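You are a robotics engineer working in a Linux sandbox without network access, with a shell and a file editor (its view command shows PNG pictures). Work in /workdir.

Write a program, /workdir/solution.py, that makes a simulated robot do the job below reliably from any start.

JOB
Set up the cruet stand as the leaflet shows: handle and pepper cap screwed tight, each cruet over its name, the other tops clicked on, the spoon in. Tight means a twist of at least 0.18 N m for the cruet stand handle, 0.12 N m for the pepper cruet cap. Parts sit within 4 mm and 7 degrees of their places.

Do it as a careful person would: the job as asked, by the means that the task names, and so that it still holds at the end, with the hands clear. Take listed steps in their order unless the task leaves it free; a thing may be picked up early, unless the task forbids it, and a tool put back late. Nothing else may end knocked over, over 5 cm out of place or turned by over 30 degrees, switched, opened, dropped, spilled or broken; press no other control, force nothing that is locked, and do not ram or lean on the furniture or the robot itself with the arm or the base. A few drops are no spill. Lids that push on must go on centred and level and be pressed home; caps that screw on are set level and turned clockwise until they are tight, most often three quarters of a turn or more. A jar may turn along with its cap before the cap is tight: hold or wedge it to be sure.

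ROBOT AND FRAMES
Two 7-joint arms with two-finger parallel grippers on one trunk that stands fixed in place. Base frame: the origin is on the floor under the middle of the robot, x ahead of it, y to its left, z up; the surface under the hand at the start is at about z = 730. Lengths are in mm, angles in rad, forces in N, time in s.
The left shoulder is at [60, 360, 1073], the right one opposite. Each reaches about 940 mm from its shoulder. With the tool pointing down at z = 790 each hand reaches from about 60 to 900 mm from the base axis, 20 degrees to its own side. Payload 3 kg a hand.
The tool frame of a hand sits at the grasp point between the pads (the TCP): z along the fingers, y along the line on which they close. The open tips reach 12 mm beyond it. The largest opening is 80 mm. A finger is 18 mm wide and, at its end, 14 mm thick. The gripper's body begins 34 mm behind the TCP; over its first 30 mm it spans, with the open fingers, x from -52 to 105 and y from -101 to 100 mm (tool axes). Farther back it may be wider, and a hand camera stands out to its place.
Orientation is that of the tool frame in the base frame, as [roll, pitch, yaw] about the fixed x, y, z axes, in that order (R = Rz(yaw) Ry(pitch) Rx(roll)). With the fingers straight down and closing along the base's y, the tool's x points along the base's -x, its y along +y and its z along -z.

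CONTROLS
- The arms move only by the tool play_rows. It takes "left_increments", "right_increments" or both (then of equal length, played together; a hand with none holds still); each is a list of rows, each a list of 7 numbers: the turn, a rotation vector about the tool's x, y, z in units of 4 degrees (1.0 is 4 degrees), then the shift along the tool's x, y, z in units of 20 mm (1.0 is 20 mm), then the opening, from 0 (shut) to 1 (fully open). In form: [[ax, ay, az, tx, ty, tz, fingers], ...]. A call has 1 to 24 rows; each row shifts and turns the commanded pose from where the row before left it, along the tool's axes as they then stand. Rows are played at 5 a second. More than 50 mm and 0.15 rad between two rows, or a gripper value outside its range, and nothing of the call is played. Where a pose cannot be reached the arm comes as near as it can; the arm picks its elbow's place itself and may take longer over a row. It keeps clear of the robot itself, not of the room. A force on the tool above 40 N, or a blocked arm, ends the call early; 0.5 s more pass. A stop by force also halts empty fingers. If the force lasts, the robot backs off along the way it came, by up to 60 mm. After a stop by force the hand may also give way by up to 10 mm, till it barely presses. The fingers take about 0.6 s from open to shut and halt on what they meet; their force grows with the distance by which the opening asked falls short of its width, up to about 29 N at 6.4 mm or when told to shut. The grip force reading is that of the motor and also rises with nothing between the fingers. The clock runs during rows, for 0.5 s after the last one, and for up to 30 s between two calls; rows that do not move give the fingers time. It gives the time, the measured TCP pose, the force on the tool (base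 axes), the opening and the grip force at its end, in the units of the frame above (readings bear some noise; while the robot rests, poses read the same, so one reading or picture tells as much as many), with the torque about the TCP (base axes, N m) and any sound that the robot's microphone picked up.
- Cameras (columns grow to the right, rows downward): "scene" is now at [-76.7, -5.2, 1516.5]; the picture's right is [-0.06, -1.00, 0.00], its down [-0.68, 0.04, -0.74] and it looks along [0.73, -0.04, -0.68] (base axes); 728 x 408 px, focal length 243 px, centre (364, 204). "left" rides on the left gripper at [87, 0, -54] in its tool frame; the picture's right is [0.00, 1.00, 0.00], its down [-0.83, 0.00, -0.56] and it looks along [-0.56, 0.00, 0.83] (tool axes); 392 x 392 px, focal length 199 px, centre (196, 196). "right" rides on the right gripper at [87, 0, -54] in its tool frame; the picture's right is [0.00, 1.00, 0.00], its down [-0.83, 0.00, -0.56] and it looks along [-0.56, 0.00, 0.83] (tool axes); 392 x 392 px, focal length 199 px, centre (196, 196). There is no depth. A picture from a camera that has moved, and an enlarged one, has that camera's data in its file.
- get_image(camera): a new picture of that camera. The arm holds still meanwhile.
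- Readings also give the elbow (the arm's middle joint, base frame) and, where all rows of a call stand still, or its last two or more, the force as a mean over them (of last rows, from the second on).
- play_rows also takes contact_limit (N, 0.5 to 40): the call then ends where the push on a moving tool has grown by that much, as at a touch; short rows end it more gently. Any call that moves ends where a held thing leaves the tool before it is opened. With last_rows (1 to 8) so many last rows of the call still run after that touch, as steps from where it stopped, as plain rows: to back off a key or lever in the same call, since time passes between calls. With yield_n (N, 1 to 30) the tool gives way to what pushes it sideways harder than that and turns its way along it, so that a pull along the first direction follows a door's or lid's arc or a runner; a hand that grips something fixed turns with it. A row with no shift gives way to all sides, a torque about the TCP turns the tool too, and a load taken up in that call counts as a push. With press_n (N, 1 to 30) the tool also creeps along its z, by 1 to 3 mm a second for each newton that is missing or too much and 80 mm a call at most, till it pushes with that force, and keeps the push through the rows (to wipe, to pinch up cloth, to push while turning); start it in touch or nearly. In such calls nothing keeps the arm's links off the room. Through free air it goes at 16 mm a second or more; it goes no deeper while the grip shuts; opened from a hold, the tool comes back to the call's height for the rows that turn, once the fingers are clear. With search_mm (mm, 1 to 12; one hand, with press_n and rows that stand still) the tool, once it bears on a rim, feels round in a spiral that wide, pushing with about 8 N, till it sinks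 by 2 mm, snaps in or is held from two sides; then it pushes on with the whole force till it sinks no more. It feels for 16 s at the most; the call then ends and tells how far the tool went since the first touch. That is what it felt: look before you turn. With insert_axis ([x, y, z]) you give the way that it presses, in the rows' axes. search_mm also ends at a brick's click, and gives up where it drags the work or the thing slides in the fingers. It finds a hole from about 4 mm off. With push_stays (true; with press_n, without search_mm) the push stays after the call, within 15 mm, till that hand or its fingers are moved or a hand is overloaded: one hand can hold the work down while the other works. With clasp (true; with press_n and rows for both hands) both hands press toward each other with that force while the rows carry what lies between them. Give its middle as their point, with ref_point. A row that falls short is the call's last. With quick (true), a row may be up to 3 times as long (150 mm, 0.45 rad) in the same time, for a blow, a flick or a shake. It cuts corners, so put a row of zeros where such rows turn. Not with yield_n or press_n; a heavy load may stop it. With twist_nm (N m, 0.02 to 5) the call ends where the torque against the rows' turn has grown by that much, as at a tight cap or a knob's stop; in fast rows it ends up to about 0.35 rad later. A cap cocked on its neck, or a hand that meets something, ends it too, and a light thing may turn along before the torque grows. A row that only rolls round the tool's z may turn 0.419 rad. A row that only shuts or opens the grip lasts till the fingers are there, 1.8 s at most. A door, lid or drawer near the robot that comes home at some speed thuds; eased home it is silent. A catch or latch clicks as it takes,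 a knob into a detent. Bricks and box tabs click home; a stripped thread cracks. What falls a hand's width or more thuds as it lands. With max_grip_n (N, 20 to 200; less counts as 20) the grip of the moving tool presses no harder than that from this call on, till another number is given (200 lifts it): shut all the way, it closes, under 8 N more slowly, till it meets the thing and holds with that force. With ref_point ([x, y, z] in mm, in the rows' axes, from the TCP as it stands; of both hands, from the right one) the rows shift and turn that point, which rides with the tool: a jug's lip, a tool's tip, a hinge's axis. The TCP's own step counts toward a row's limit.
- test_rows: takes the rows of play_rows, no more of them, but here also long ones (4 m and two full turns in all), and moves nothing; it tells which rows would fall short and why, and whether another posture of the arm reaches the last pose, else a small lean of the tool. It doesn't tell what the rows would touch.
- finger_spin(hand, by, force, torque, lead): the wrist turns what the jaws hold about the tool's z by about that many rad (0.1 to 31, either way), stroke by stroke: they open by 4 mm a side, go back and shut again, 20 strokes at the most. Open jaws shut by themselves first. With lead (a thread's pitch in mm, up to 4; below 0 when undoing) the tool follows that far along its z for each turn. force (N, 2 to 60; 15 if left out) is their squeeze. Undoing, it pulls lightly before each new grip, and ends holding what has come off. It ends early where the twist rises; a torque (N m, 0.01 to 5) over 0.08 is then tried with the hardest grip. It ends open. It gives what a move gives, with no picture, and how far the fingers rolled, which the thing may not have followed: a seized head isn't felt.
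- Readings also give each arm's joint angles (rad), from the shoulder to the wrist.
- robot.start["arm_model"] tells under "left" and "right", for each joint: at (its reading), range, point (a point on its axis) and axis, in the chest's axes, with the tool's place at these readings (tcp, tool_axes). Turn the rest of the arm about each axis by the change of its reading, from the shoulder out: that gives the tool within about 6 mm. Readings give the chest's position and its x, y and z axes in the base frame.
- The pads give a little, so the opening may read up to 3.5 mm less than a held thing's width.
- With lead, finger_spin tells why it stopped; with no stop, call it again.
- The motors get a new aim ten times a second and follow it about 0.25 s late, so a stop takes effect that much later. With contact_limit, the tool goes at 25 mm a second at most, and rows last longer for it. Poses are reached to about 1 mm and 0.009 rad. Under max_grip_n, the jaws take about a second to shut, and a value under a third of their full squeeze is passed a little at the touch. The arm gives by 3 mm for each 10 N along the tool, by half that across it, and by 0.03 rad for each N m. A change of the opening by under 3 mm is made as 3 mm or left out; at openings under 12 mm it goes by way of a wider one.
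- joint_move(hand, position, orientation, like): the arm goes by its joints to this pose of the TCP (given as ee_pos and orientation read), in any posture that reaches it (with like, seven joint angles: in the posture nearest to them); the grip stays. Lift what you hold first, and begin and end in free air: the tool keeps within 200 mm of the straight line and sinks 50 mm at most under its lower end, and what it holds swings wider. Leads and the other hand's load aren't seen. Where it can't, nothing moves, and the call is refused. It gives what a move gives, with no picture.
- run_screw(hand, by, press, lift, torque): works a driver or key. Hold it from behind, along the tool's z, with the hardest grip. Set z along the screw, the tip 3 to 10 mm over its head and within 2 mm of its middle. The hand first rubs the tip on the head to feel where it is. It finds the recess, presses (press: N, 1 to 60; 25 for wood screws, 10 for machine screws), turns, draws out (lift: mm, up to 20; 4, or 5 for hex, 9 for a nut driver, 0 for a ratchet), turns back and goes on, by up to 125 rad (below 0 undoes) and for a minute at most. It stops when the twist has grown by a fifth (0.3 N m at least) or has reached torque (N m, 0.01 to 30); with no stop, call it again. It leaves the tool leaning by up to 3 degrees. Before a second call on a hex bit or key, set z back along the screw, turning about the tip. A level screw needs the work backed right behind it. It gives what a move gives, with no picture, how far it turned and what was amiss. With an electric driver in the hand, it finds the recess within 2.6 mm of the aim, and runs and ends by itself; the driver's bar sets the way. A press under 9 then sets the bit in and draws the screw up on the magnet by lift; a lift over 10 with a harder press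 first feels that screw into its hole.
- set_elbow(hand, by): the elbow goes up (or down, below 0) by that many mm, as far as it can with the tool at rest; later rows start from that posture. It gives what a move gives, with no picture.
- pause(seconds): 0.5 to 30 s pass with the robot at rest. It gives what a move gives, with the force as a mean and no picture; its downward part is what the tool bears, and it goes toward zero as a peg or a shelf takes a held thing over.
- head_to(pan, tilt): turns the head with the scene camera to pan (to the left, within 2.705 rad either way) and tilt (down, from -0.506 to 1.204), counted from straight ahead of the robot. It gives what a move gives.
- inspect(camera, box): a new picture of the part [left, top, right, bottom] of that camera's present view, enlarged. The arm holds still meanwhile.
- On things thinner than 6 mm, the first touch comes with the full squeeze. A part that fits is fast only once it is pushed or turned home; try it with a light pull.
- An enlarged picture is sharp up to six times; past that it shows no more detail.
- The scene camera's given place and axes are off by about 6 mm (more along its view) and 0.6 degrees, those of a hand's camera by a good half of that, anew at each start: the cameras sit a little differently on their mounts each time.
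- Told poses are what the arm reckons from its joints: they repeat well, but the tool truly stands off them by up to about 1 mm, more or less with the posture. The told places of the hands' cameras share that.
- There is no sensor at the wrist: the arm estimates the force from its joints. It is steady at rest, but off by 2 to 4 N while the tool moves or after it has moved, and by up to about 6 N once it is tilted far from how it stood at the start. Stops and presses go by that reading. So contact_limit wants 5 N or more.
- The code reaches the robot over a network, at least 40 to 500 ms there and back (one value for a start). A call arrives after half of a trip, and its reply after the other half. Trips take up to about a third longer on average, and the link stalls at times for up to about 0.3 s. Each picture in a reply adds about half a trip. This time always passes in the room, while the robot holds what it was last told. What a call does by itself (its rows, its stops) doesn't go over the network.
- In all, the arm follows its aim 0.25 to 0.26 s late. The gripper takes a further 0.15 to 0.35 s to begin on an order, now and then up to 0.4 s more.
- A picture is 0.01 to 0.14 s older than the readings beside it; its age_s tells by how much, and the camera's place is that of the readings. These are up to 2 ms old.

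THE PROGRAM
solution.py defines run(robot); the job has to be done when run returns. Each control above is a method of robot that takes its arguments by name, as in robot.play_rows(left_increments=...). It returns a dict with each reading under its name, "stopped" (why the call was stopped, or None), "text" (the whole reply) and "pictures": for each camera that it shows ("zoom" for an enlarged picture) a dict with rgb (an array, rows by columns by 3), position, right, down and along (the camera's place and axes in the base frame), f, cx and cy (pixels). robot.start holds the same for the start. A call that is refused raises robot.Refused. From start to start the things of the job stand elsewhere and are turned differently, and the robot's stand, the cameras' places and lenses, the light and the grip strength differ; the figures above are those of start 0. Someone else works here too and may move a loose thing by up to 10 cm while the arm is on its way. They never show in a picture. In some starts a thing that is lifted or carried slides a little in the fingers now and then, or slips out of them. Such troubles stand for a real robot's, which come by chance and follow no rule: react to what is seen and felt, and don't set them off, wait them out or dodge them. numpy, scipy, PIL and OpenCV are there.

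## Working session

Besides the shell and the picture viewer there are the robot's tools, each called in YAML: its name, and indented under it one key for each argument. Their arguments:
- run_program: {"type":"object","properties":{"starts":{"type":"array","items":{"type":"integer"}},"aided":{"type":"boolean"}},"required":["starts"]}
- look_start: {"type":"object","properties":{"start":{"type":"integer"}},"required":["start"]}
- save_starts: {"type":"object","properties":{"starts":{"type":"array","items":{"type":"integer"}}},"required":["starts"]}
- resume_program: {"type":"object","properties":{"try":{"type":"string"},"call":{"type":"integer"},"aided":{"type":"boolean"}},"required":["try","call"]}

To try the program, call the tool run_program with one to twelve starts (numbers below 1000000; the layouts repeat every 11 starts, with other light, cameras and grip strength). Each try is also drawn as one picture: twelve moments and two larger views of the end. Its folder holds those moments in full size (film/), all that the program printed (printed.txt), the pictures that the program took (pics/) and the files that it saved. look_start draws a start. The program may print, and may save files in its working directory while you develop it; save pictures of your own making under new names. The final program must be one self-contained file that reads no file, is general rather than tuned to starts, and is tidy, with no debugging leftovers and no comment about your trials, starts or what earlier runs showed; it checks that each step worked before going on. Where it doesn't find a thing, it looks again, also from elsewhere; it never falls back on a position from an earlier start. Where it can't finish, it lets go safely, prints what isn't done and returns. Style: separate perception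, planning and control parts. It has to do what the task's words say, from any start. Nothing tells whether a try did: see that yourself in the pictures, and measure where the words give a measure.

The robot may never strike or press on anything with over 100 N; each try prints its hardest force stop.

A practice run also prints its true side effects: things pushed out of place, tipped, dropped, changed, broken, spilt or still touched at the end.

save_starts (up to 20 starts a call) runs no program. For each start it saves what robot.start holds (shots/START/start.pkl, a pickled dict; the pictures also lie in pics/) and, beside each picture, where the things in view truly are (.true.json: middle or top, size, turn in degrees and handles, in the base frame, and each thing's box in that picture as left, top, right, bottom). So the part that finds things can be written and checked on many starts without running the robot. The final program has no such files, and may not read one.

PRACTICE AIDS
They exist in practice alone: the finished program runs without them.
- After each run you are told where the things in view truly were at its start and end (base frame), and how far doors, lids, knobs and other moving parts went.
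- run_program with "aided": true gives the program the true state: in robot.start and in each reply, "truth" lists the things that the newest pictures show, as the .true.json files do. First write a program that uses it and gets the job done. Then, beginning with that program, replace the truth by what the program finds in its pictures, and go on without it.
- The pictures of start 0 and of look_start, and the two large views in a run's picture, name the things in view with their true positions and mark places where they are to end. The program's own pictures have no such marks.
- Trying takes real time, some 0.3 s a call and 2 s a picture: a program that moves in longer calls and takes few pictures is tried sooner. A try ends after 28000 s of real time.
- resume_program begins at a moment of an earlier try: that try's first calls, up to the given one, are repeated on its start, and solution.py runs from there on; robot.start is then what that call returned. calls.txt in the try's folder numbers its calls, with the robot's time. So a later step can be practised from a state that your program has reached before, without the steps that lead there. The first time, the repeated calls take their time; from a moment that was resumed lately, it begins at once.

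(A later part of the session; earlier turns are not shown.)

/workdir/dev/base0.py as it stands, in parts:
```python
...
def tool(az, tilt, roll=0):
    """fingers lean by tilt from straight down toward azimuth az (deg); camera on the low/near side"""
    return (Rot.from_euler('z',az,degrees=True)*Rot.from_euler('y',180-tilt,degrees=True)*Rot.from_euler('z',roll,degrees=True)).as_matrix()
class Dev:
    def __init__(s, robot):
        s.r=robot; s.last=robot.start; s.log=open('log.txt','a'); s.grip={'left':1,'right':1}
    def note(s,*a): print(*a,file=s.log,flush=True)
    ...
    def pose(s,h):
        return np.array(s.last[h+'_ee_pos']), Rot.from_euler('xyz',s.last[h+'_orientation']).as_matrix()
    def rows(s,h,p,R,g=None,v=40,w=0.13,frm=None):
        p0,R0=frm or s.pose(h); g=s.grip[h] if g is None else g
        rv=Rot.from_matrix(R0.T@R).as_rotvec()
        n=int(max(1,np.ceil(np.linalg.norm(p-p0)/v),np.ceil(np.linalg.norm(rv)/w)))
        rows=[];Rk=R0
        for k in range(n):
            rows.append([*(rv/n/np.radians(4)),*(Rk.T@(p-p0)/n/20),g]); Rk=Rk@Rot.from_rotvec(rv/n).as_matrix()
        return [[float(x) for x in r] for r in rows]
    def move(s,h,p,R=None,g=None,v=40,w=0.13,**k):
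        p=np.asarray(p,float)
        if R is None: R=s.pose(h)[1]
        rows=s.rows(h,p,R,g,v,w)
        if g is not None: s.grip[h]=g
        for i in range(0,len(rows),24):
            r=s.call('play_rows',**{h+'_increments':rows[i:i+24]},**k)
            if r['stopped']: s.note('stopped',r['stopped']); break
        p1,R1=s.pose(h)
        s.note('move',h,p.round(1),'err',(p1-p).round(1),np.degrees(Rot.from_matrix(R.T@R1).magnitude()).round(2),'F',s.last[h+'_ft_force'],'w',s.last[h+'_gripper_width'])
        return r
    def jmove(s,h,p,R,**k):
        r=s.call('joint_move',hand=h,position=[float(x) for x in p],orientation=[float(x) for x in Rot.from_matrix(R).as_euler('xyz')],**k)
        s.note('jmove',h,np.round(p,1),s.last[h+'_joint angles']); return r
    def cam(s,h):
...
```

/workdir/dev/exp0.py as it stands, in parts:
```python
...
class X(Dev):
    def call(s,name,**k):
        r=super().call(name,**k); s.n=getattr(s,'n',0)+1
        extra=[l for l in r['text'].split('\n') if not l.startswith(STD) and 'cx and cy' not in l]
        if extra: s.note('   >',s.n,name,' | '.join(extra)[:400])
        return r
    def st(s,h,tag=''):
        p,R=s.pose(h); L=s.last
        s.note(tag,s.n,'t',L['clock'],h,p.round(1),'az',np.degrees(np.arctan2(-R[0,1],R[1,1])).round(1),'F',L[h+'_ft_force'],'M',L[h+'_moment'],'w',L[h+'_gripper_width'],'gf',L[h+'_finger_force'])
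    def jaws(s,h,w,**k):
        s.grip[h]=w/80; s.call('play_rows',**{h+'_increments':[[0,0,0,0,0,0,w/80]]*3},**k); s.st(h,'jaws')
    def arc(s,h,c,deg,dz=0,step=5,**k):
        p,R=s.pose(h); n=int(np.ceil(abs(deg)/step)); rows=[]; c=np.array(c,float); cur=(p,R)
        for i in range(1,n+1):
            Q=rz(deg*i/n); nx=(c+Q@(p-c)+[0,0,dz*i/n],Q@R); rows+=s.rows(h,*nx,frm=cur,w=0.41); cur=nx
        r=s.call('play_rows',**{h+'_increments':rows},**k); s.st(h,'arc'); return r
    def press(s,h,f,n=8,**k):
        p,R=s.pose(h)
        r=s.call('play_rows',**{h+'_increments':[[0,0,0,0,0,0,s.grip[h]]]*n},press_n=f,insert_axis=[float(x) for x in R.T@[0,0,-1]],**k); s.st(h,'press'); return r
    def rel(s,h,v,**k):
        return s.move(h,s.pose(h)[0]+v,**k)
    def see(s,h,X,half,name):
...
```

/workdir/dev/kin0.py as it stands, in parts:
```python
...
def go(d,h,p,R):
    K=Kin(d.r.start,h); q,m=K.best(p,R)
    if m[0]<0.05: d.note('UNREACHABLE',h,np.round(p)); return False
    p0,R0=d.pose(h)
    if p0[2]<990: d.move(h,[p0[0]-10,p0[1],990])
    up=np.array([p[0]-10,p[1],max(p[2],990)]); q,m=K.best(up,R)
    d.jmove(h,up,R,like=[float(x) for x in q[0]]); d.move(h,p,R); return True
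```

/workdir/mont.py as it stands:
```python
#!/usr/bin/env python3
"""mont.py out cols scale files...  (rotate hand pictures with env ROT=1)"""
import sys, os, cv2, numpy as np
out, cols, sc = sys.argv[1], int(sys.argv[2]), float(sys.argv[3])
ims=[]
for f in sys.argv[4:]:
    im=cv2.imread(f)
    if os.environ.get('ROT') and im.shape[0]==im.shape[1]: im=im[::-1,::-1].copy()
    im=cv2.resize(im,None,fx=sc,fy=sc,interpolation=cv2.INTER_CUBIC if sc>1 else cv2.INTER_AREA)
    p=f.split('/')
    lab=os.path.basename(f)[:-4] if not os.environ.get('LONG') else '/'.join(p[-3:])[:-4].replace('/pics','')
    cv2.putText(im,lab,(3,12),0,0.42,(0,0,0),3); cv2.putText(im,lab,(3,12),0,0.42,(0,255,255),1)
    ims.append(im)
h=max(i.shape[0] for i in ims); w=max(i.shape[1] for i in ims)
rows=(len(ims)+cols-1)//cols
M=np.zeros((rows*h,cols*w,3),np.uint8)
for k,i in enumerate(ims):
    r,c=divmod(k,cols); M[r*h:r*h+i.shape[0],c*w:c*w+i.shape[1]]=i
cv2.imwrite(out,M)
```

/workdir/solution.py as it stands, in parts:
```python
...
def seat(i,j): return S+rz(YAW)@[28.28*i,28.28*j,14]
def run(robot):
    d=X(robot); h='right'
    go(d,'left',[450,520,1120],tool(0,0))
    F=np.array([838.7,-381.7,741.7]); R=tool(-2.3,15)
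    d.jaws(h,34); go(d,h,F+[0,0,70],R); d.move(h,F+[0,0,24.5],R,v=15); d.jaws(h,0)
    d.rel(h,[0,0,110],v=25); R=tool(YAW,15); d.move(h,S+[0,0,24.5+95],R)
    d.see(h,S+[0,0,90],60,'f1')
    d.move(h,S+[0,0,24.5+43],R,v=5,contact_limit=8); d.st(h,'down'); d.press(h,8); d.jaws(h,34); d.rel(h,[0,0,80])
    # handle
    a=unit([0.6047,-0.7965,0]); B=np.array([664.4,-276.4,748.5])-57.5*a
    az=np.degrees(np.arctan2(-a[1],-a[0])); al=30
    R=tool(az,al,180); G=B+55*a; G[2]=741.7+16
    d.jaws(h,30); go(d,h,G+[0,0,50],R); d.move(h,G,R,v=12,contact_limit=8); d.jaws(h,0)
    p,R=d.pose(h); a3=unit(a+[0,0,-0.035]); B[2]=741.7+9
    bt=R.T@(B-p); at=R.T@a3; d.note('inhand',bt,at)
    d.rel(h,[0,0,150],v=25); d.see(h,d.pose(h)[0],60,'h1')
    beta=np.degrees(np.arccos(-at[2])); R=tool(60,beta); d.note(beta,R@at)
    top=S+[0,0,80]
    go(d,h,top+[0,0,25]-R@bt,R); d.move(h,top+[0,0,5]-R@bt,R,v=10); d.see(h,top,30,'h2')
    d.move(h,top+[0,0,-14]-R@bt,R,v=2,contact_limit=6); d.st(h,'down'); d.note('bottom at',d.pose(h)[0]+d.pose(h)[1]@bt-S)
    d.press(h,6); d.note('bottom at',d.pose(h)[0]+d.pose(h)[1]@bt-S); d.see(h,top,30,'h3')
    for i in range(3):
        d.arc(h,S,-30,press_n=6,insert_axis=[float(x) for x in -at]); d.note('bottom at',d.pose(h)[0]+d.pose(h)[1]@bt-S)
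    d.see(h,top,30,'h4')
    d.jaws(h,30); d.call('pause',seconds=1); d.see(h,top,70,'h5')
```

View /workdir/tmp/a.png

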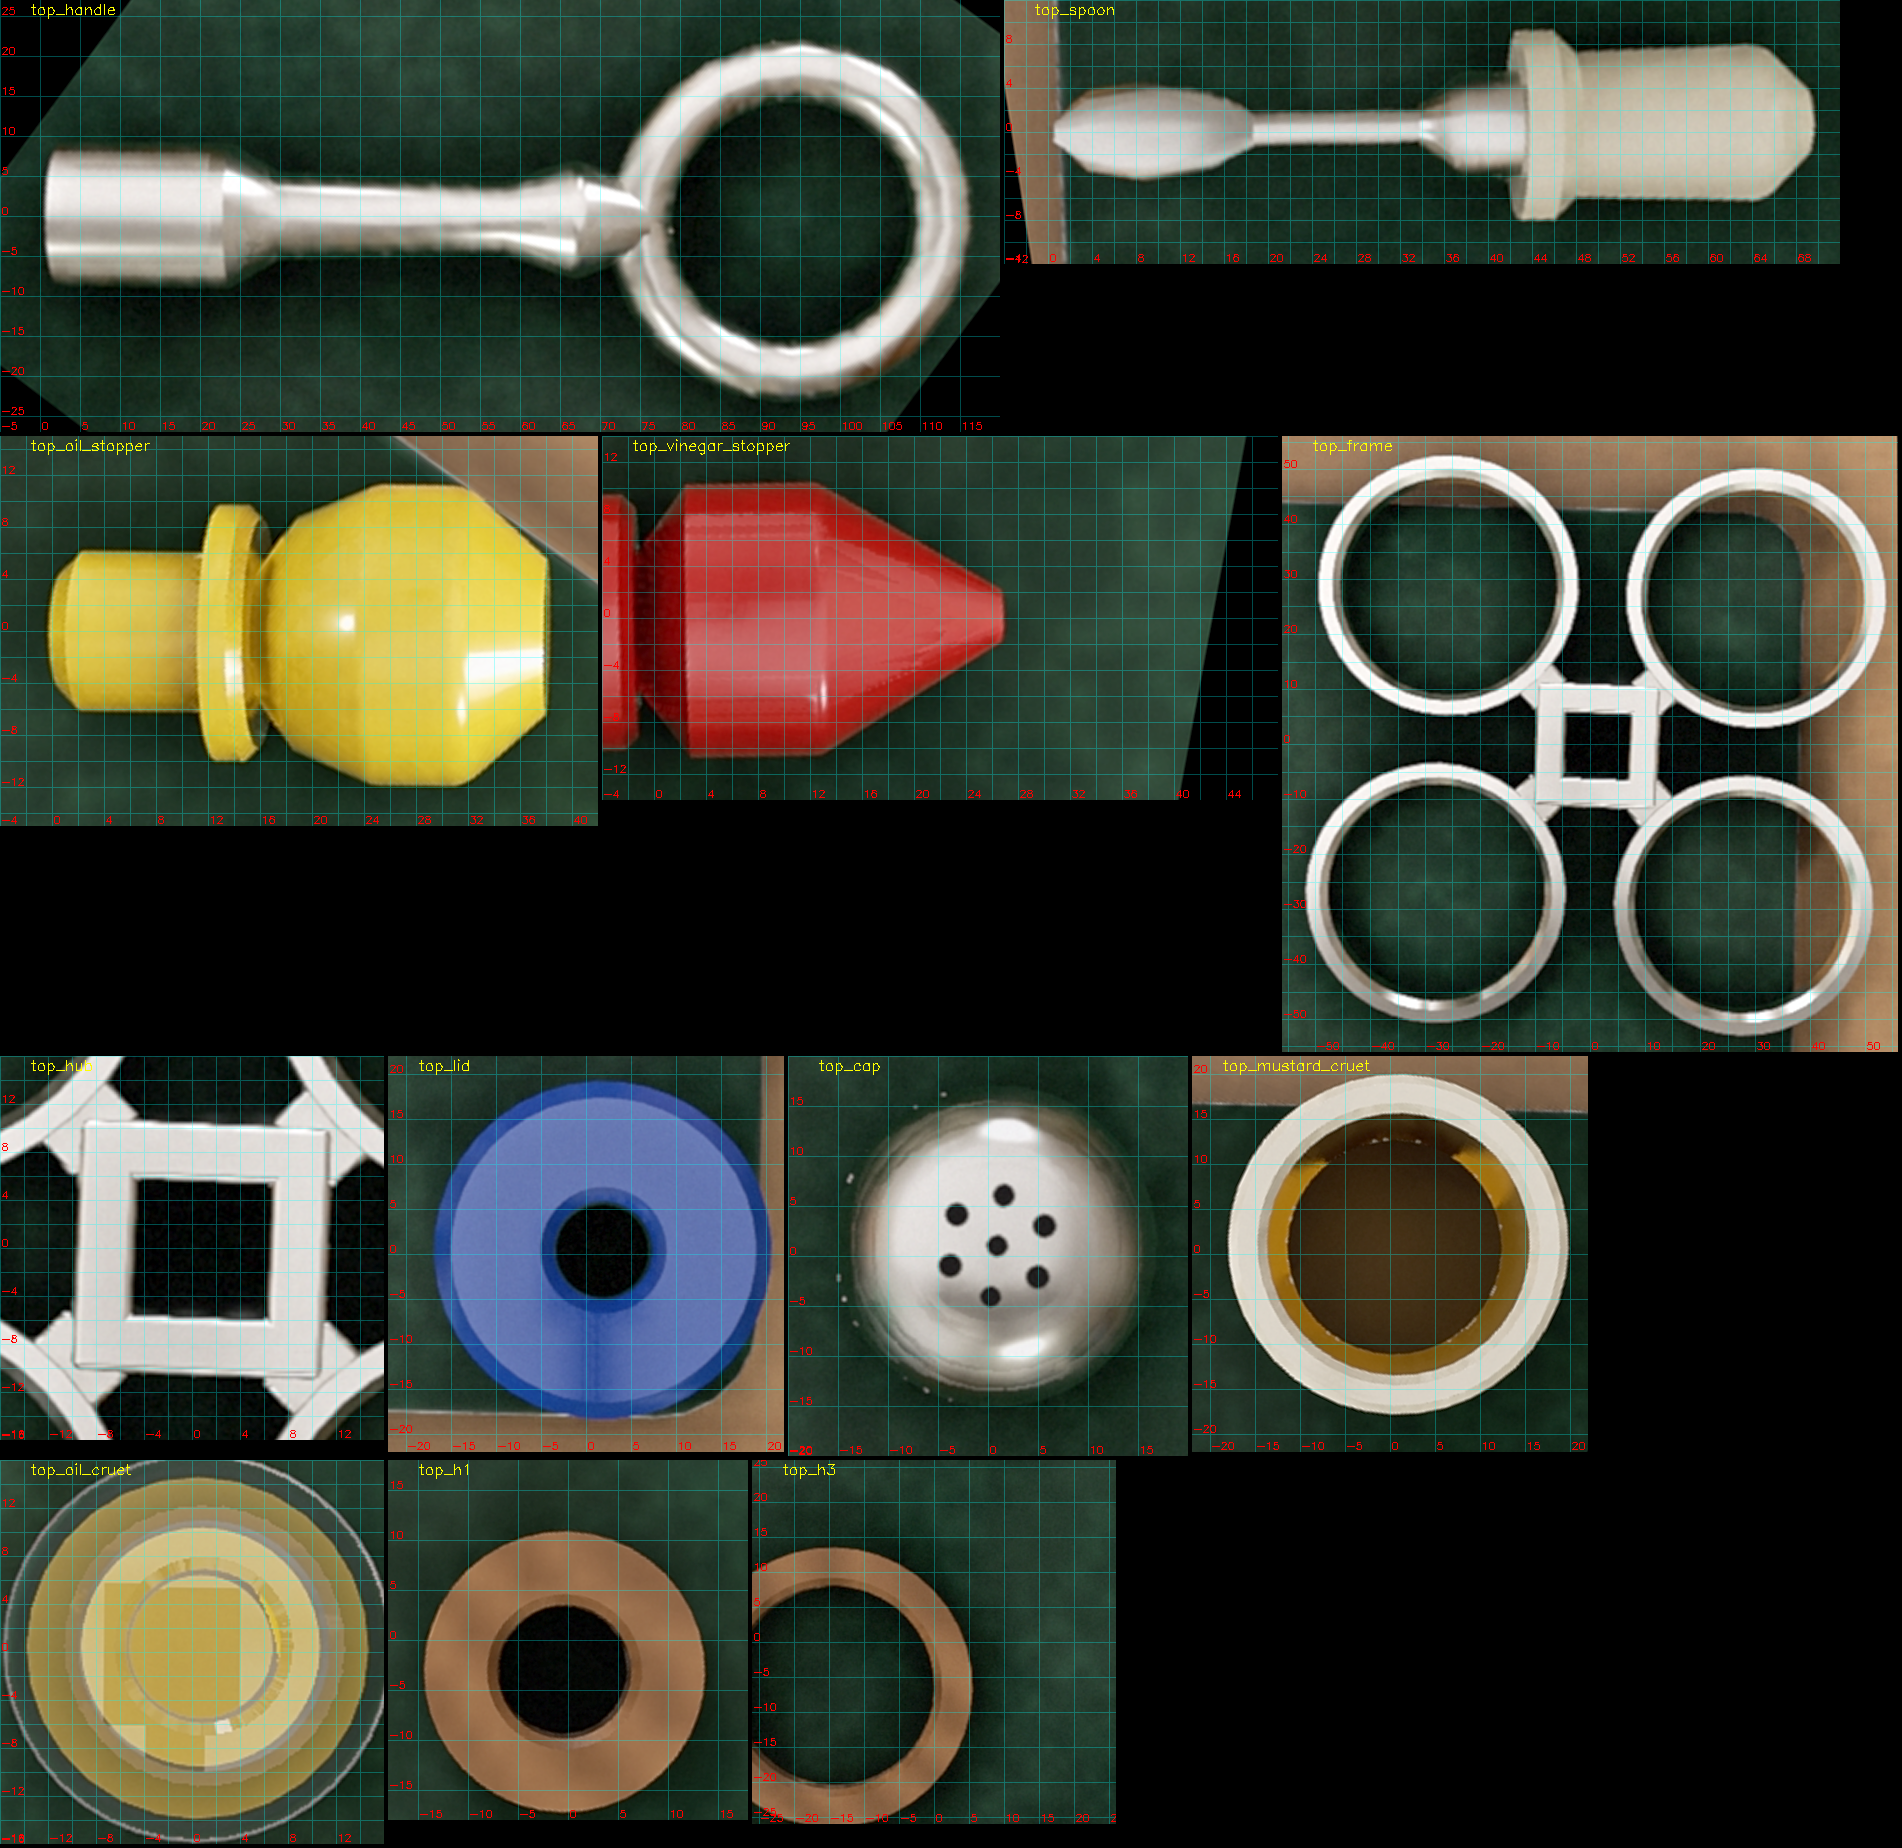

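```bash
cd /workdir; python3 - <<'EOF'
import re
s=open('dev/exp0.py').read()
s=s.replace("def rel(s,h,v,**k):\n        return s.move(h,s.pose(h)[0]+v,**k)","def rel(s,h,dv,**k):\n        return s.move(h,s.aim(h)[0]+dv,**k)")
s=s.replace("p,R=s.pose(h); n=int(np.ceil(abs(deg)","p,R=s.aim(h); n=int(np.ceil(abs(deg)")
s=s.replace("r=s.call('play_rows',**{h+'_increments':rows},**k); s.st(h,'arc'); return r","r=s.call('play_rows',**{h+'_increments':rows},**k); s.cmd[h]=None if r['stopped'] or 'press_n' in k else cur; s.st(h,'arc'); return r")
s=s.replace("s.st(h,'press'); return r","s.cmd[h]=None; s.st(h,'press'); return r")
open('dev/exp0.py','w').write(s)
b=open('dev/base0.py').read()
b=b.replace("s.grip={'left':1,'right':1}","s.grip={h:(0 if robot.start[h+'_finger_force']>10 else robot.start[h+'_gripper_width']/80) for h in ('left','right')}; s.grip={h:min(1,g) for h,g in s.grip.items()}; s.cmd={'left':None,'right':None}\n    def aim(s,h): return s.cmd[h] or s.pose(h)")
b=b.replace("p0,R0=frm or s.pose(h)","p0,R0=frm or s.aim(h)").replace("if R is None: R=s.pose(h)[1]","if R is None: R=s.aim(h)[1]")
b=b.replace("        p1,R1=s.pose(h)\n","        p1,R1=s.pose(h); s.cmd[h]=None if r['stopped'] or 'press_n' in k or np.linalg.norm(p1-p)>6 else (p,R)\n")
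b=b.replace("        s.note('jmove'","        s.cmd[h]=(np.array(p,float),R); s.note('jmove'")
open('dev/base0.py','w').write(b)
run=open('solution.py').read(); run=run[run.index('def run(robot)'):]
open('tmp/run.py','w').write(run)
EOF
cat dev/base0.py dev/kin0.py dev/exp0.py tmp/run.py > solution.py
```

```text
(no output)
```

run_program:
  starts: [0]
  aided: true

```text
start 0: the program ran to its end; ended at 66 s after 37 calls; force stops 0; side effects: none; picture: runs/009_start0/film.png
truly, at the start (base frame, mm): cruet stand base middle [741.0, -47.0, 782.0], turned -91.0 degrees; cruet ring frame middle [839.0, -381.0, 752.0], turned 88.0 degrees; oil cruet middle [793.0, 218.0, 784.0], turned -1.0 degrees; vinegar cruet middle [622.0, 205.0, 784.0], turned -77.0 degrees; pepper cruet middle [873.0, 84.0, 777.0], turned 131.0 degrees; mustard cruet middle [870.0, -26.0, 774.0], turned 7.0 degrees; mustard spoon middle [851.0, -253.0, 751.0], turned -92.0 degrees; cruet stand handle middle [665.0, -277.0, 749.0], turned 36.0 degrees; oil stopper middle [705.0, 306.0, 752.0], turned 164.0 degrees; vinegar stopper middle [765.0, 67.0, 752.0], turned -2.0 degrees; pepper cruet cap middle [753.0, -216.0, 755.0], turned 173.0 degrees; mustard cruet lid middle [603.0, -395.0, 750.0], turned -141.0 degrees; green baize board middle [741.0, -47.0, 758.0], turned -91.0 degrees
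truly, at the end (base frame, mm): cruet stand base middle [740.0, -50.0, 782.0], turned -91.0 degrees; cruet ring frame middle [740.0, -49.0, 797.0], turned 89.0 degrees; oil cruet middle [793.0, 218.0, 784.0], turned -1.0 degrees; vinegar cruet middle [622.0, 205.0, 784.0], turned -77.0 degrees; pepper cruet middle [873.0, 84.0, 777.0], turned 131.0 degrees; mustard cruet middle [870.0, -26.0, 774.0], turned 7.0 degrees; mustard spoon middle [851.0, -253.0, 751.0], turned -92.0 degrees; cruet stand handle middle [740.0, -50.0, 868.0], turned 83.0 degrees; oil stopper middle [705.0, 306.0, 752.0], turned 164.0 degrees; vinegar stopper middle [765.0, 67.0, 752.0], turned -2.0 degrees; pepper cruet cap middle [753.0, -216.0, 755.0], turned 173.0 degrees; mustard cruet lid middle [603.0, -395.0, 750.0], turned -141.0 degrees; green baize board middle [741.0, -47.0, 758.0], turned -91.0 degrees; cruet stand leaflet middle [1077.0, -16.0, 863.0], turned -105.0 degrees
```

```bash
cd /workdir; R=$(ls -d runs/*|tail -1); cut -c1-220 $R/log.txt; ROT=1 ./mont.py tmp/a.png 6 0.8 $R/pics/*zoom.png
```

```text
jmove left [ 440  520 1120] [-0.237, -0.459, -0.143, 2.405, -0.066, 1.187, -0.34]
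move left [ 450.  520. 1120.] err [-0.3 -0.1  0.2] 0.11 F [-0.8, 0.9, 1.2] w 80.0
jaws 3 t 4.4 right [ 652.  -220.2 1046.9] az 0.0 F [-0.1, -1.1, 0.0] M [0.03, 0.05, -0.01] w 34.0 gf 0.0
jmove right [ 828.7 -381.7  990. ] [0.035, 0.639, -0.082, 1.428, 0.059, 0.82, -0.017]
move right [ 838.7 -381.7  811.7] err [ 0.1  0.1 -0.3] 0.26 F [-0.7, -1.6, -0.1] w 34.0
move right [ 838.7 -381.7  766.2] err [0.3 0.1 0.5] 0.14 F [0.6, -1.4, -0.6] w 34.0
jaws 7 t 11.2 right [ 838.9 -381.7  766.3] az -2.3 F [-0.8, -1.2, -0.5] M [0.1, -0.03, 0.05] w 20.8 gf 29.0
move right [ 838.7 -381.7  876.2] err [ 0.2  0.3 -0.8] 0.24 F [-1.0, -0.3, -1.8] w 20.8
move right [741.4 -48.2 861.2] err [0.  0.4 0.2] 0.15 F [-1.3, -0.6, -1.2] w 20.8
   > 11 play_rows stopped in row 10 (right hand): the force on the tool changed by as much as was asked; the commanded pose now lies on the row's line, as far along as the tool got
stopped stopped in row 10 (right hand): the force on the tool changed by as much as was asked; the commanded pose now lies on the row's line, as far along as the tool got
move right [741.4 -48.2 809.2] err [ 0.6  0.4 16.9] 0.15 F [0.6, -1.6, -2.1] w 20.8
down 11 t 18.8 right [742.  -47.7 826.1] az -1.2 F [0.6, -1.6, -2.1] M [0.27, 0.06, 0.1] w 20.8 gf 28.7
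press 12 t 21.1 right [742.2 -47.9 811.6] az -1.2 F [-3.0, -1.3, 6.6] M [0.1, 0.04, 0.11] w 20.8 gf 28.7
jaws 13 t 23.7 right [742.2 -47.9 811.6] az -1.2 F [-0.9, -0.3, 1.5] M [0.18, -0.07, 0.12] w 33.6 gf 0.0
move right [742.2 -47.9 891.6] err [-1.1 -0.4 -4. ] 0.0 F [0.1, -0.8, -1.2] w 33.6
jaws 15 t 26.3 right [741.3 -48.2 888.1] az -1.2 F [-0.1, -1.5, -0.8] M [0.36, 0.07, 0.03] w 29.6 gf 0.1
move right [731.3 -48.2 990. ] err [-0.7 -0.2 -3.1] 0.13 F [-1.0, -0.7, -0.9] w 29.6
jmove right [ 652.9 -274.4  990. ] [-0.007, 0.417, 0.026, 1.7, 0.415, 1.374, 0.785]
move right [ 662.9 -274.4  807.7] err [ 0.4 -0.1  0.2] 0.21 F [1.0, -0.9, -0.7] w 29.6
move right [ 662.9 -274.4  757.7] err [-0.1  0.   0. ] 0.21 F [0.9, -0.6, 0.0] w 29.6
jaws 20 t 37.4 right [ 662.8 -274.5  757.9] az -52.8 F [1.1, -0.9, 0.1] M [-0.06, 0.18, 0.11] w 9.6 gf 29.0
inhand [43.93303174  0.17079572 33.89439637] [-8.81383086e-01 -5.95217838e-04 -4.72401844e-01]
move right [ 662.9 -274.4  907.7] err [-0.2 -0.7  0.9] 0.18 F [1.8, -0.7, -1.9] w 9.6
61.80968130970074 [ 5.15426297e-04 -2.97691143e-04  9.99999823e-01]
move right [ 652.7 -275.1  990. ] err [ 0.2 -0.3 -0.1] 0.18 F [-0.5, -1.7, -3.0] w 9.6
jmove right [726.9 -56.1 990. ] [0.51, 0.469, -0.166, 1.822, 1.777, 0.649, -2.115]
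move right [736.9 -56.1 901.4] err [-0.1 -0.9  0.6] 0.22 F [-0.5, -0.6, -1.7] w 9.6
move right [736.9 -56.1 881.4] err [ 0.1 -0.3  0.3] 0.21 F [0.2, 0.0, -0.7] w 9.6
   > 28 play_rows stopped in row 10 (right hand): the force on the tool changed by as much as was asked; the commanded pose now lies on the row's line, as far along as the tool got
stopped stopped in row 10 (right hand): the force on the tool changed by as much as was asked; the commanded pose now lies on the row's line, as far along as the tool got
move right [736.9 -56.1 862.4] err [-0.1  0.   1.2] 0.14 F [-0.3, -0.5, -1.2] w 9.6
down 28 t 52.3 right [736.8 -56.1 863.6] az 60.0 F [-0.3, -0.5, -1.2] M [-0.08, 0.08, -0.06] w 9.6 gf 28.9
bottom at [-2.63903388e-01 -6.18011445e-03  6.71506105e+01]
press 29 t 54.7 right [736.8 -56.1 863.5] az 60.0 F [-1.7, 0.0, 5.9] M [-0.04, 0.07, -0.07] w 9.6 gf 29.6
bottom at [-0.08372254  0.20553666 67.09615972]
arc 31 t 57.1 right [733.9 -52.9 863.2] az 29.9 F [3.4, 0.3, 3.4] M [0.05, 0.05, -0.01] w 9.2 gf 29.3
bottom at [ 0.66804201  0.21977869 66.83402111]
arc 32 t 59.0 right [732.1 -49.5 863.2] az -0.1 F [-2.3, -0.9, 4.9] M [0.27, -0.08, -0.16] w 8.8 gf 29.1
bottom at [-0.11788625 -1.20755517 66.76833858]
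   > 33 play_rows right hand out of reach, approached as far as the arm can: row 4 (row 4: joint 5, 6 at its end (1 is at the shoulder); short by 1.0 mm and 0.07 rad)
arc 33 t 60.6 right [731.6 -46.9 863. ] az -16.6 F [-1.4, -2.7, 4.9] M [0.4, -0.2, -0.06] w 8.8 gf 29.0
bottom at [-1.10503466 -1.333808   66.55003137]
jaws 35 t 63.6 right [731.6 -47.  862.9] az -16.7 F [-0.2, -0.8, -0.1] M [0.36, -0.22, -0.02] w 30.0 gf 0.1
```

View /workdir/tmp/a.png

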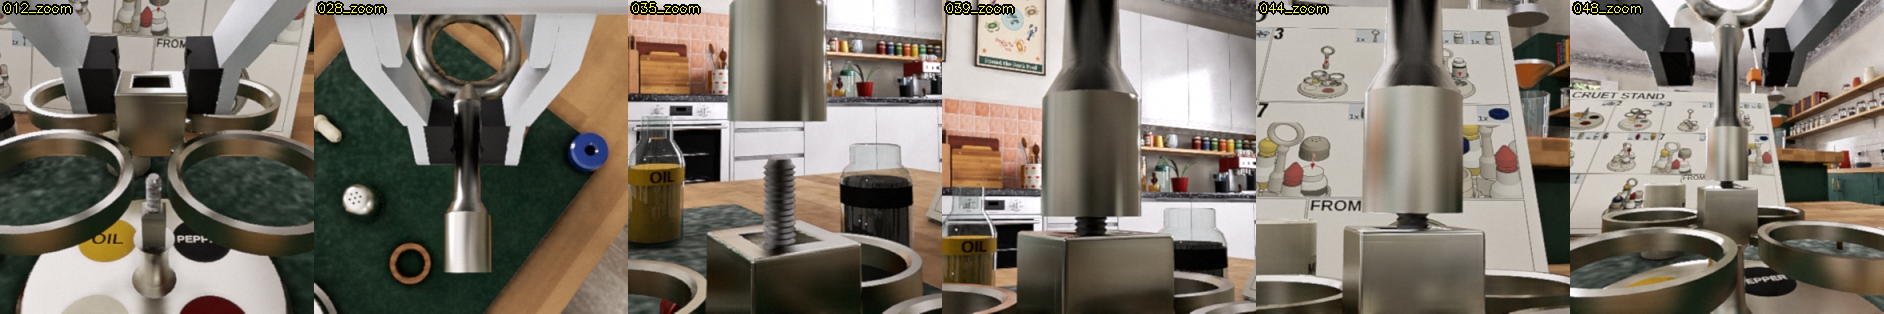

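```bash
cd /workdir; cat > tmp/run.py <<'EOF'
def run(robot):
    d=X(robot); h='right'; C=np.array([740.3,-50.3,741.7])
    p,R=d.pose(h); d.move(h,p-R[:,2]*50)
    d.move(h,d.aim(h)[0]+[0,0,80])
    R=tool(83,0); go(d,h,C+[0,0,215],R); d.move(h,C+[0,0,177],v=10)
    for k in range(4):
        d.jaws(h,0); d.press(h,10,n=4)
        stop=False
        for i in range(6):
            r=d.arc(h,d.aim(h)[0],-30,step=6,press_n=10,twist_nm=0.25)
            if r['stopped']: stop=True; break
        d.call('pause',seconds=1); d.st(h,'rest')
        d.call('get_image',camera='scene'); d.note([ (t['name'],t['centre'],t['yaw']) for t in d.call('get_image',camera='right')['truth'] if 'stand' in t['name']])
        d.jaws(h,30); d.st(h,'open')
        if stop: break
        p,R=d.pose(h); d.move(h,C+[0,0,205]); d.arc(h,C,180,step=20); d.move(h,C+[0,0,176],v=10)
EOF
cat dev/base0.py dev/kin0.py dev/exp0.py tmp/run.py > solution.py
```

```text
(no output)
```

resume_program:
  try: "009_start0"
  call: 36
  aided: true

```text
start 0: the program ran to its end; ended at 174 s after 66 calls; force stops 0; side effects: none; picture: runs/010_start0/film.png
truly, at the start (base frame, mm): cruet stand base middle [741.0, -47.0, 782.0], turned -91.0 degrees; cruet ring frame middle [839.0, -381.0, 752.0], turned 88.0 degrees; oil cruet middle [793.0, 218.0, 784.0], turned -1.0 degrees; vinegar cruet middle [622.0, 205.0, 784.0], turned -77.0 degrees; pepper cruet middle [873.0, 84.0, 777.0], turned 131.0 degrees; mustard cruet middle [870.0, -26.0, 774.0], turned 7.0 degrees; mustard spoon middle [851.0, -253.0, 751.0], turned -92.0 degrees; cruet stand handle middle [665.0, -277.0, 749.0], turned 36.0 degrees; oil stopper middle [705.0, 306.0, 752.0], turned 164.0 degrees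; vinegar stopper middle [765.0, 67.0, 752.0], turned -2.0 degrees; pepper cruet cap middle [753.0, -216.0, 755.0], turned 173.0 degrees; mustard cruet lid middle [603.0, -395.0, 750.0], turned -141.0 degrees; green baize board middle [741.0, -47.0, 758.0], turned -91.0 degrees
truly, at the end (base frame, mm): cruet stand base middle [740.0, -49.0, 782.0], turned -91.0 degrees; cruet ring frame middle [741.0, -49.0, 797.0], turned 89.0 degrees; oil cruet middle [793.0, 218.0, 784.0], turned -1.0 degrees; vinegar cruet middle [623.0, 205.0, 784.0], turned -77.0 degrees; pepper cruet middle [873.0, 84.0, 777.0], turned 131.0 degrees; mustard cruet middle [871.0, -26.0, 774.0], turned 7.0 degrees; mustard spoon middle [851.0, -253.0, 751.0], turned -92.0 degrees; cruet stand handle middle [740.0, -49.0, 866.0], turned 83.0 degrees; oil stopper middle [705.0, 306.0, 752.0], turned 164.0 degrees; vinegar stopper middle [765.0, 67.0, 752.0], turned -2.0 degrees; pepper cruet cap middle [753.0, -216.0, 755.0], turned 173.0 degrees; mustard cruet lid middle [603.0, -395.0, 750.0], turned -141.0 degrees; green baize board middle [741.0, -47.0, 758.0], turned -91.0 degrees; cruet stand leaflet middle [1077.0, -16.0, 863.0], turned -105.0 degrees
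```

```bash
cd /workdir; R=$(ls -d runs/*|tail -1); grep -v ^move $R/log.txt| cut -c1-260 
```

```text
jmove right [730.3 -50.3 990. ] [0.368, 0.689, 0.091, 1.269, -0.059, 1.187, -0.986]
jaws 7 t 79.7 right [739.9 -50.1 918.4] az 82.9 F [-0.3, 0.7, 0.7] M [0.03, -0.17, 0.12] w 7.6 gf 28.2
press 8 t 81.3 right [740.1 -50.  918.4] az 83.0 F [-5.1, -1.1, 10.7] M [-0.02, -0.13, 0.13] w 7.6 gf 29.2
arc 9 t 83.0 right [740.7 -49.9 918. ] az 53.1 F [-5.0, -2.2, 10.7] M [-0.04, 0.11, 0.08] w 7.6 gf 29.1
arc 10 t 84.8 right [740.8 -50.1 917.9] az 23.1 F [-1.1, -1.4, 8.6] M [0.05, -0.03, 0.05] w 7.6 gf 28.9
arc 11 t 86.6 right [740.9 -50.3 917.7] az -6.8 F [0.7, -1.8, 8.2] M [0.09, 0.18, 0.11] w 7.6 gf 29.0
arc 12 t 88.4 right [740.6 -50.8 917.7] az -36.9 F [-1.3, -2.4, 10.4] M [0.08, -0.02, 0.1] w 7.6 gf 29.7
arc 13 t 90.3 right [740.4 -50.9 917.4] az -67.0 F [-1.8, -3.7, 8.1] M [0.4, 0.1, 0.05] w 7.6 gf 28.8
arc 14 t 92.0 right [740.3 -50.7 917.3] az -97.1 F [-4.4, -5.4, 9.2] M [0.22, 0.1, 0.1] w 7.2 gf 29.2
rest 15 t 93.8 right [740.4 -50.7 917.3] az -97.1 F [-4.0, -5.5, 9.2] M [0.19, 0.12, 0.08] w 7.2 gf 28.9
   > 16 get_image taken
   > 17 get_image taken
[('cruet stand base', [740.0, -50.0, 782.0], -91.0), ('cruet stand handle', [740.0, -49.0, 868.0], -97.0), ('cruet stand leaflet', [1077.0, -16.0, 863.0], -105.0)]
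jaws 18 t 96.8 right [740.3 -50.8 917.2] az -97.1 F [0.8, -1.3, -1.3] M [0.16, 0.11, 0.08] w 30.4 gf 0.2
open 18 t 96.8 right [740.3 -50.8 917.2] az -97.1 F [0.8, -1.3, -1.3] M [0.16, 0.11, 0.08] w 30.4 gf 0.2
arc 20 t 100.3 right [741.3 -50.9 941.1] az 83.3 F [-1.1, -0.1, 0.1] M [0.14, -0.01, 0.02] w 30.4 gf 0.0
jaws 22 t 103.6 right [740.8 -50.5 918.5] az 82.9 F [-0.3, 0.3, -0.8] M [0.07, 0.03, -0.01] w 7.6 gf 29.1
press 23 t 105.2 right [741.  -50.4 918.5] az 82.9 F [-5.0, -2.3, 10.4] M [0.07, 0.07, 0.0] w 7.6 gf 28.6
arc 24 t 107.0 right [741.1 -50.3 918.3] az 53.1 F [-4.9, -2.8, 10.1] M [0.12, 0.06, -0.03] w 7.6 gf 29.4
arc 25 t 109.1 right [741.1 -50.2 918.1] az 23.2 F [-6.3, -3.7, 9.3] M [0.25, 0.01, 0.07] w 7.6 gf 29.4
arc 26 t 111.0 right [741.  -50.  917.7] az -6.9 F [-5.7, -4.2, 11.8] M [0.08, 0.0, 0.07] w 7.6 gf 29.1
arc 27 t 112.8 right [741.1 -49.9 917.5] az -36.9 F [-6.1, -3.3, 10.9] M [0.15, 0.01, 0.05] w 7.6 gf 28.6
arc 28 t 114.5 right [741.1 -49.9 917.4] az -67.0 F [-0.3, -0.7, 9.4] M [0.01, -0.08, 0.04] w 7.6 gf 29.4
arc 29 t 116.3 right [741.1 -49.8 917.2] az -96.7 F [-1.4, -1.3, 10.5] M [0.19, 0.0, 0.02] w 7.6 gf 29.0
rest 30 t 118.1 right [741.1 -49.8 917.2] az -96.7 F [-0.9, -1.4, 10.1] M [0.18, 0.0, 0.02] w 7.6 gf 29.3
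   > 31 get_image taken
   > 32 get_image taken
[('cruet stand base', [741.0, -49.0, 782.0], -91.0), ('cruet stand handle', [741.0, -49.0, 867.0], 83.0), ('cruet stand leaflet', [1077.0, -16.0, 863.0], -105.0)]
jaws 33 t 121.0 right [741.3 -49.9 917.1] az -96.7 F [-0.2, -1.2, -0.3] M [0.13, -0.01, 0.01] w 30.4 gf 0.1
open 33 t 121.0 right [741.3 -49.9 917.1] az -96.7 F [-0.2, -1.2, -0.3] M [0.13, -0.01, 0.01] w 30.4 gf 0.1
arc 35 t 124.6 right [741.  -50.9 940.1] az 83.4 F [-1.1, -0.4, 0.8] M [0.11, -0.09, -0.12] w 30.4 gf 0.1
jaws 37 t 127.7 right [740.4 -51.  918.2] az 82.9 F [0.1, -1.2, 0.8] M [0.18, -0.06, 0.05] w 7.6 gf 29.1
press 38 t 129.3 right [740.5 -51.  918.2] az 82.9 F [-3.9, -3.0, 9.8] M [0.16, 0.01, 0.07] w 7.6 gf 29.4
arc 39 t 131.0 right [740.1 -50.7 918. ] az 53.0 F [-4.4, -2.6, 7.4] M [0.15, 0.04, 0.06] w 7.6 gf 29.5
arc 40 t 132.8 right [739.9 -50.2 917.8] az 23.1 F [-6.0, -3.3, 10.8] M [0.06, -0.13, 0.1] w 7.6 gf 28.6
arc 41 t 134.5 right [740.  -49.6 917.5] az -6.9 F [-3.2, -0.2, 9.6] M [0.0, 0.07, 0.05] w 7.6 gf 28.7
arc 42 t 136.3 right [740.2 -49.2 917.4] az -36.9 F [-1.9, -1.4, 9.4] M [0.21, 0.01, 0.08] w 7.6 gf 28.4
arc 43 t 138.1 right [740.5 -49.  917.3] az -66.9 F [-3.1, 0.3, 9.3] M [0.03, -0.16, 0.04] w 7.6 gf 29.5
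arc 44 t 139.8 right [740.9 -48.9 917.1] az -96.9 F [1.3, 0.7, 9.4] M [0.06, -0.09, -0.01] w 7.6 gf 29.1
rest 45 t 141.6 right [740.9 -48.9 917.1] az -96.9 F [1.3, 0.6, 9.0] M [0.08, -0.08, -0.01] w 7.6 gf 28.8
   > 46 get_image taken
   > 47 get_image taken
[('cruet stand base', [740.0, -49.0, 782.0], -91.0), ('cruet stand handle', [740.0, -49.0, 867.0], -97.0), ('cruet stand leaflet', [1077.0, -16.0, 863.0], -105.0)]
jaws 48 t 144.8 right [740.9 -48.8 917. ] az -96.9 F [-0.1, -0.5, -0.8] M [0.11, -0.07, -0.01] w 30.4 gf 0.0
open 48 t 144.8 right [740.9 -48.8 917. ] az -96.9 F [-0.1, -0.5, -0.8] M [0.11, -0.07, -0.01] w 30.4 gf 0.0
arc 50 t 148.3 right [741.1 -48.5 940.5] az 83.0 F [0.2, -0.1, 0.3] M [0.14, -0.03, 0.01] w 30.4 gf 0.2
jaws 52 t 151.5 right [740.7 -49.8 918.2] az 82.8 F [1.3, -0.5, -0.3] M [0.06, 0.01, 0.0] w 7.6 gf 29.2
press 53 t 153.1 right [740.8 -49.7 918.2] az 82.8 F [-4.1, -3.2, 11.0] M [0.05, 0.03, 0.01] w 7.6 gf 28.8
arc 54 t 155.2 right [740.9 -49.7 918. ] az 52.9 F [-1.7, -1.4, 10.9] M [0.06, -0.01, 0.04] w 7.6 gf 28.8
arc 55 t 157.0 right [741.  -49.8 917.9] az 22.7 F [-1.2, -3.4, 10.5] M [0.08, 0.1, -0.11] w 7.6 gf 28.7
arc 56 t 159.2 right [741.  -50.  917.8] az -7.0 F [-0.6, -1.7, 9.6] M [0.12, -0.12, 0.05] w 7.6 gf 29.1
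arc 57 t 161.1 right [740.9 -50.1 917.7] az -37.3 F [-0.7, -1.7, 10.8] M [-0.07, 0.01, -0.07] w 7.6 gf 29.2
arc 58 t 162.8 right [740.8 -50.1 917.5] az -67.1 F [-2.1, -1.4, 8.0] M [0.12, -0.05, -0.05] w 7.6 gf 29.0
arc 59 t 164.7 right [740.7 -50.1 917.3] az -97.0 F [-1.3, -2.2, 9.9] M [0.13, 0.05, -0.02] w 7.6 gf 28.8
rest 60 t 166.4 right [740.7 -50.  917.3] az -97.0 F [-1.0, -2.2, 9.5] M [0.17, 0.02, -0.01] w 7.6 gf 28.9
   > 61 get_image taken
   > 62 get_image taken
[('cruet stand base', [740.0, -49.0, 782.0], -91.0), ('cruet stand handle', [740.0, -49.0, 866.0], 83.0), ('cruet stand leaflet', [1077.0, -16.0, 863.0], -105.0)]
jaws 63 t 169.3 right [740.7 -50.  917.3] az -97.0 F [-0.8, -1.0, 0.0] M [0.22, 0.04, -0.03] w 30.4 gf 0.0
open 63 t 169.3 right [740.7 -50.  917.3] az -97.0 F [-0.8, -1.0, 0.0] M [0.22, 0.04, -0.03] w 30.4 gf 0.0
arc 65 t 172.8 right [740.3 -50.  940.2] az 83.4 F [0.0, -2.0, -0.1] M [0.25, 0.06, -0.07] w 30.4 gf 0.0
```

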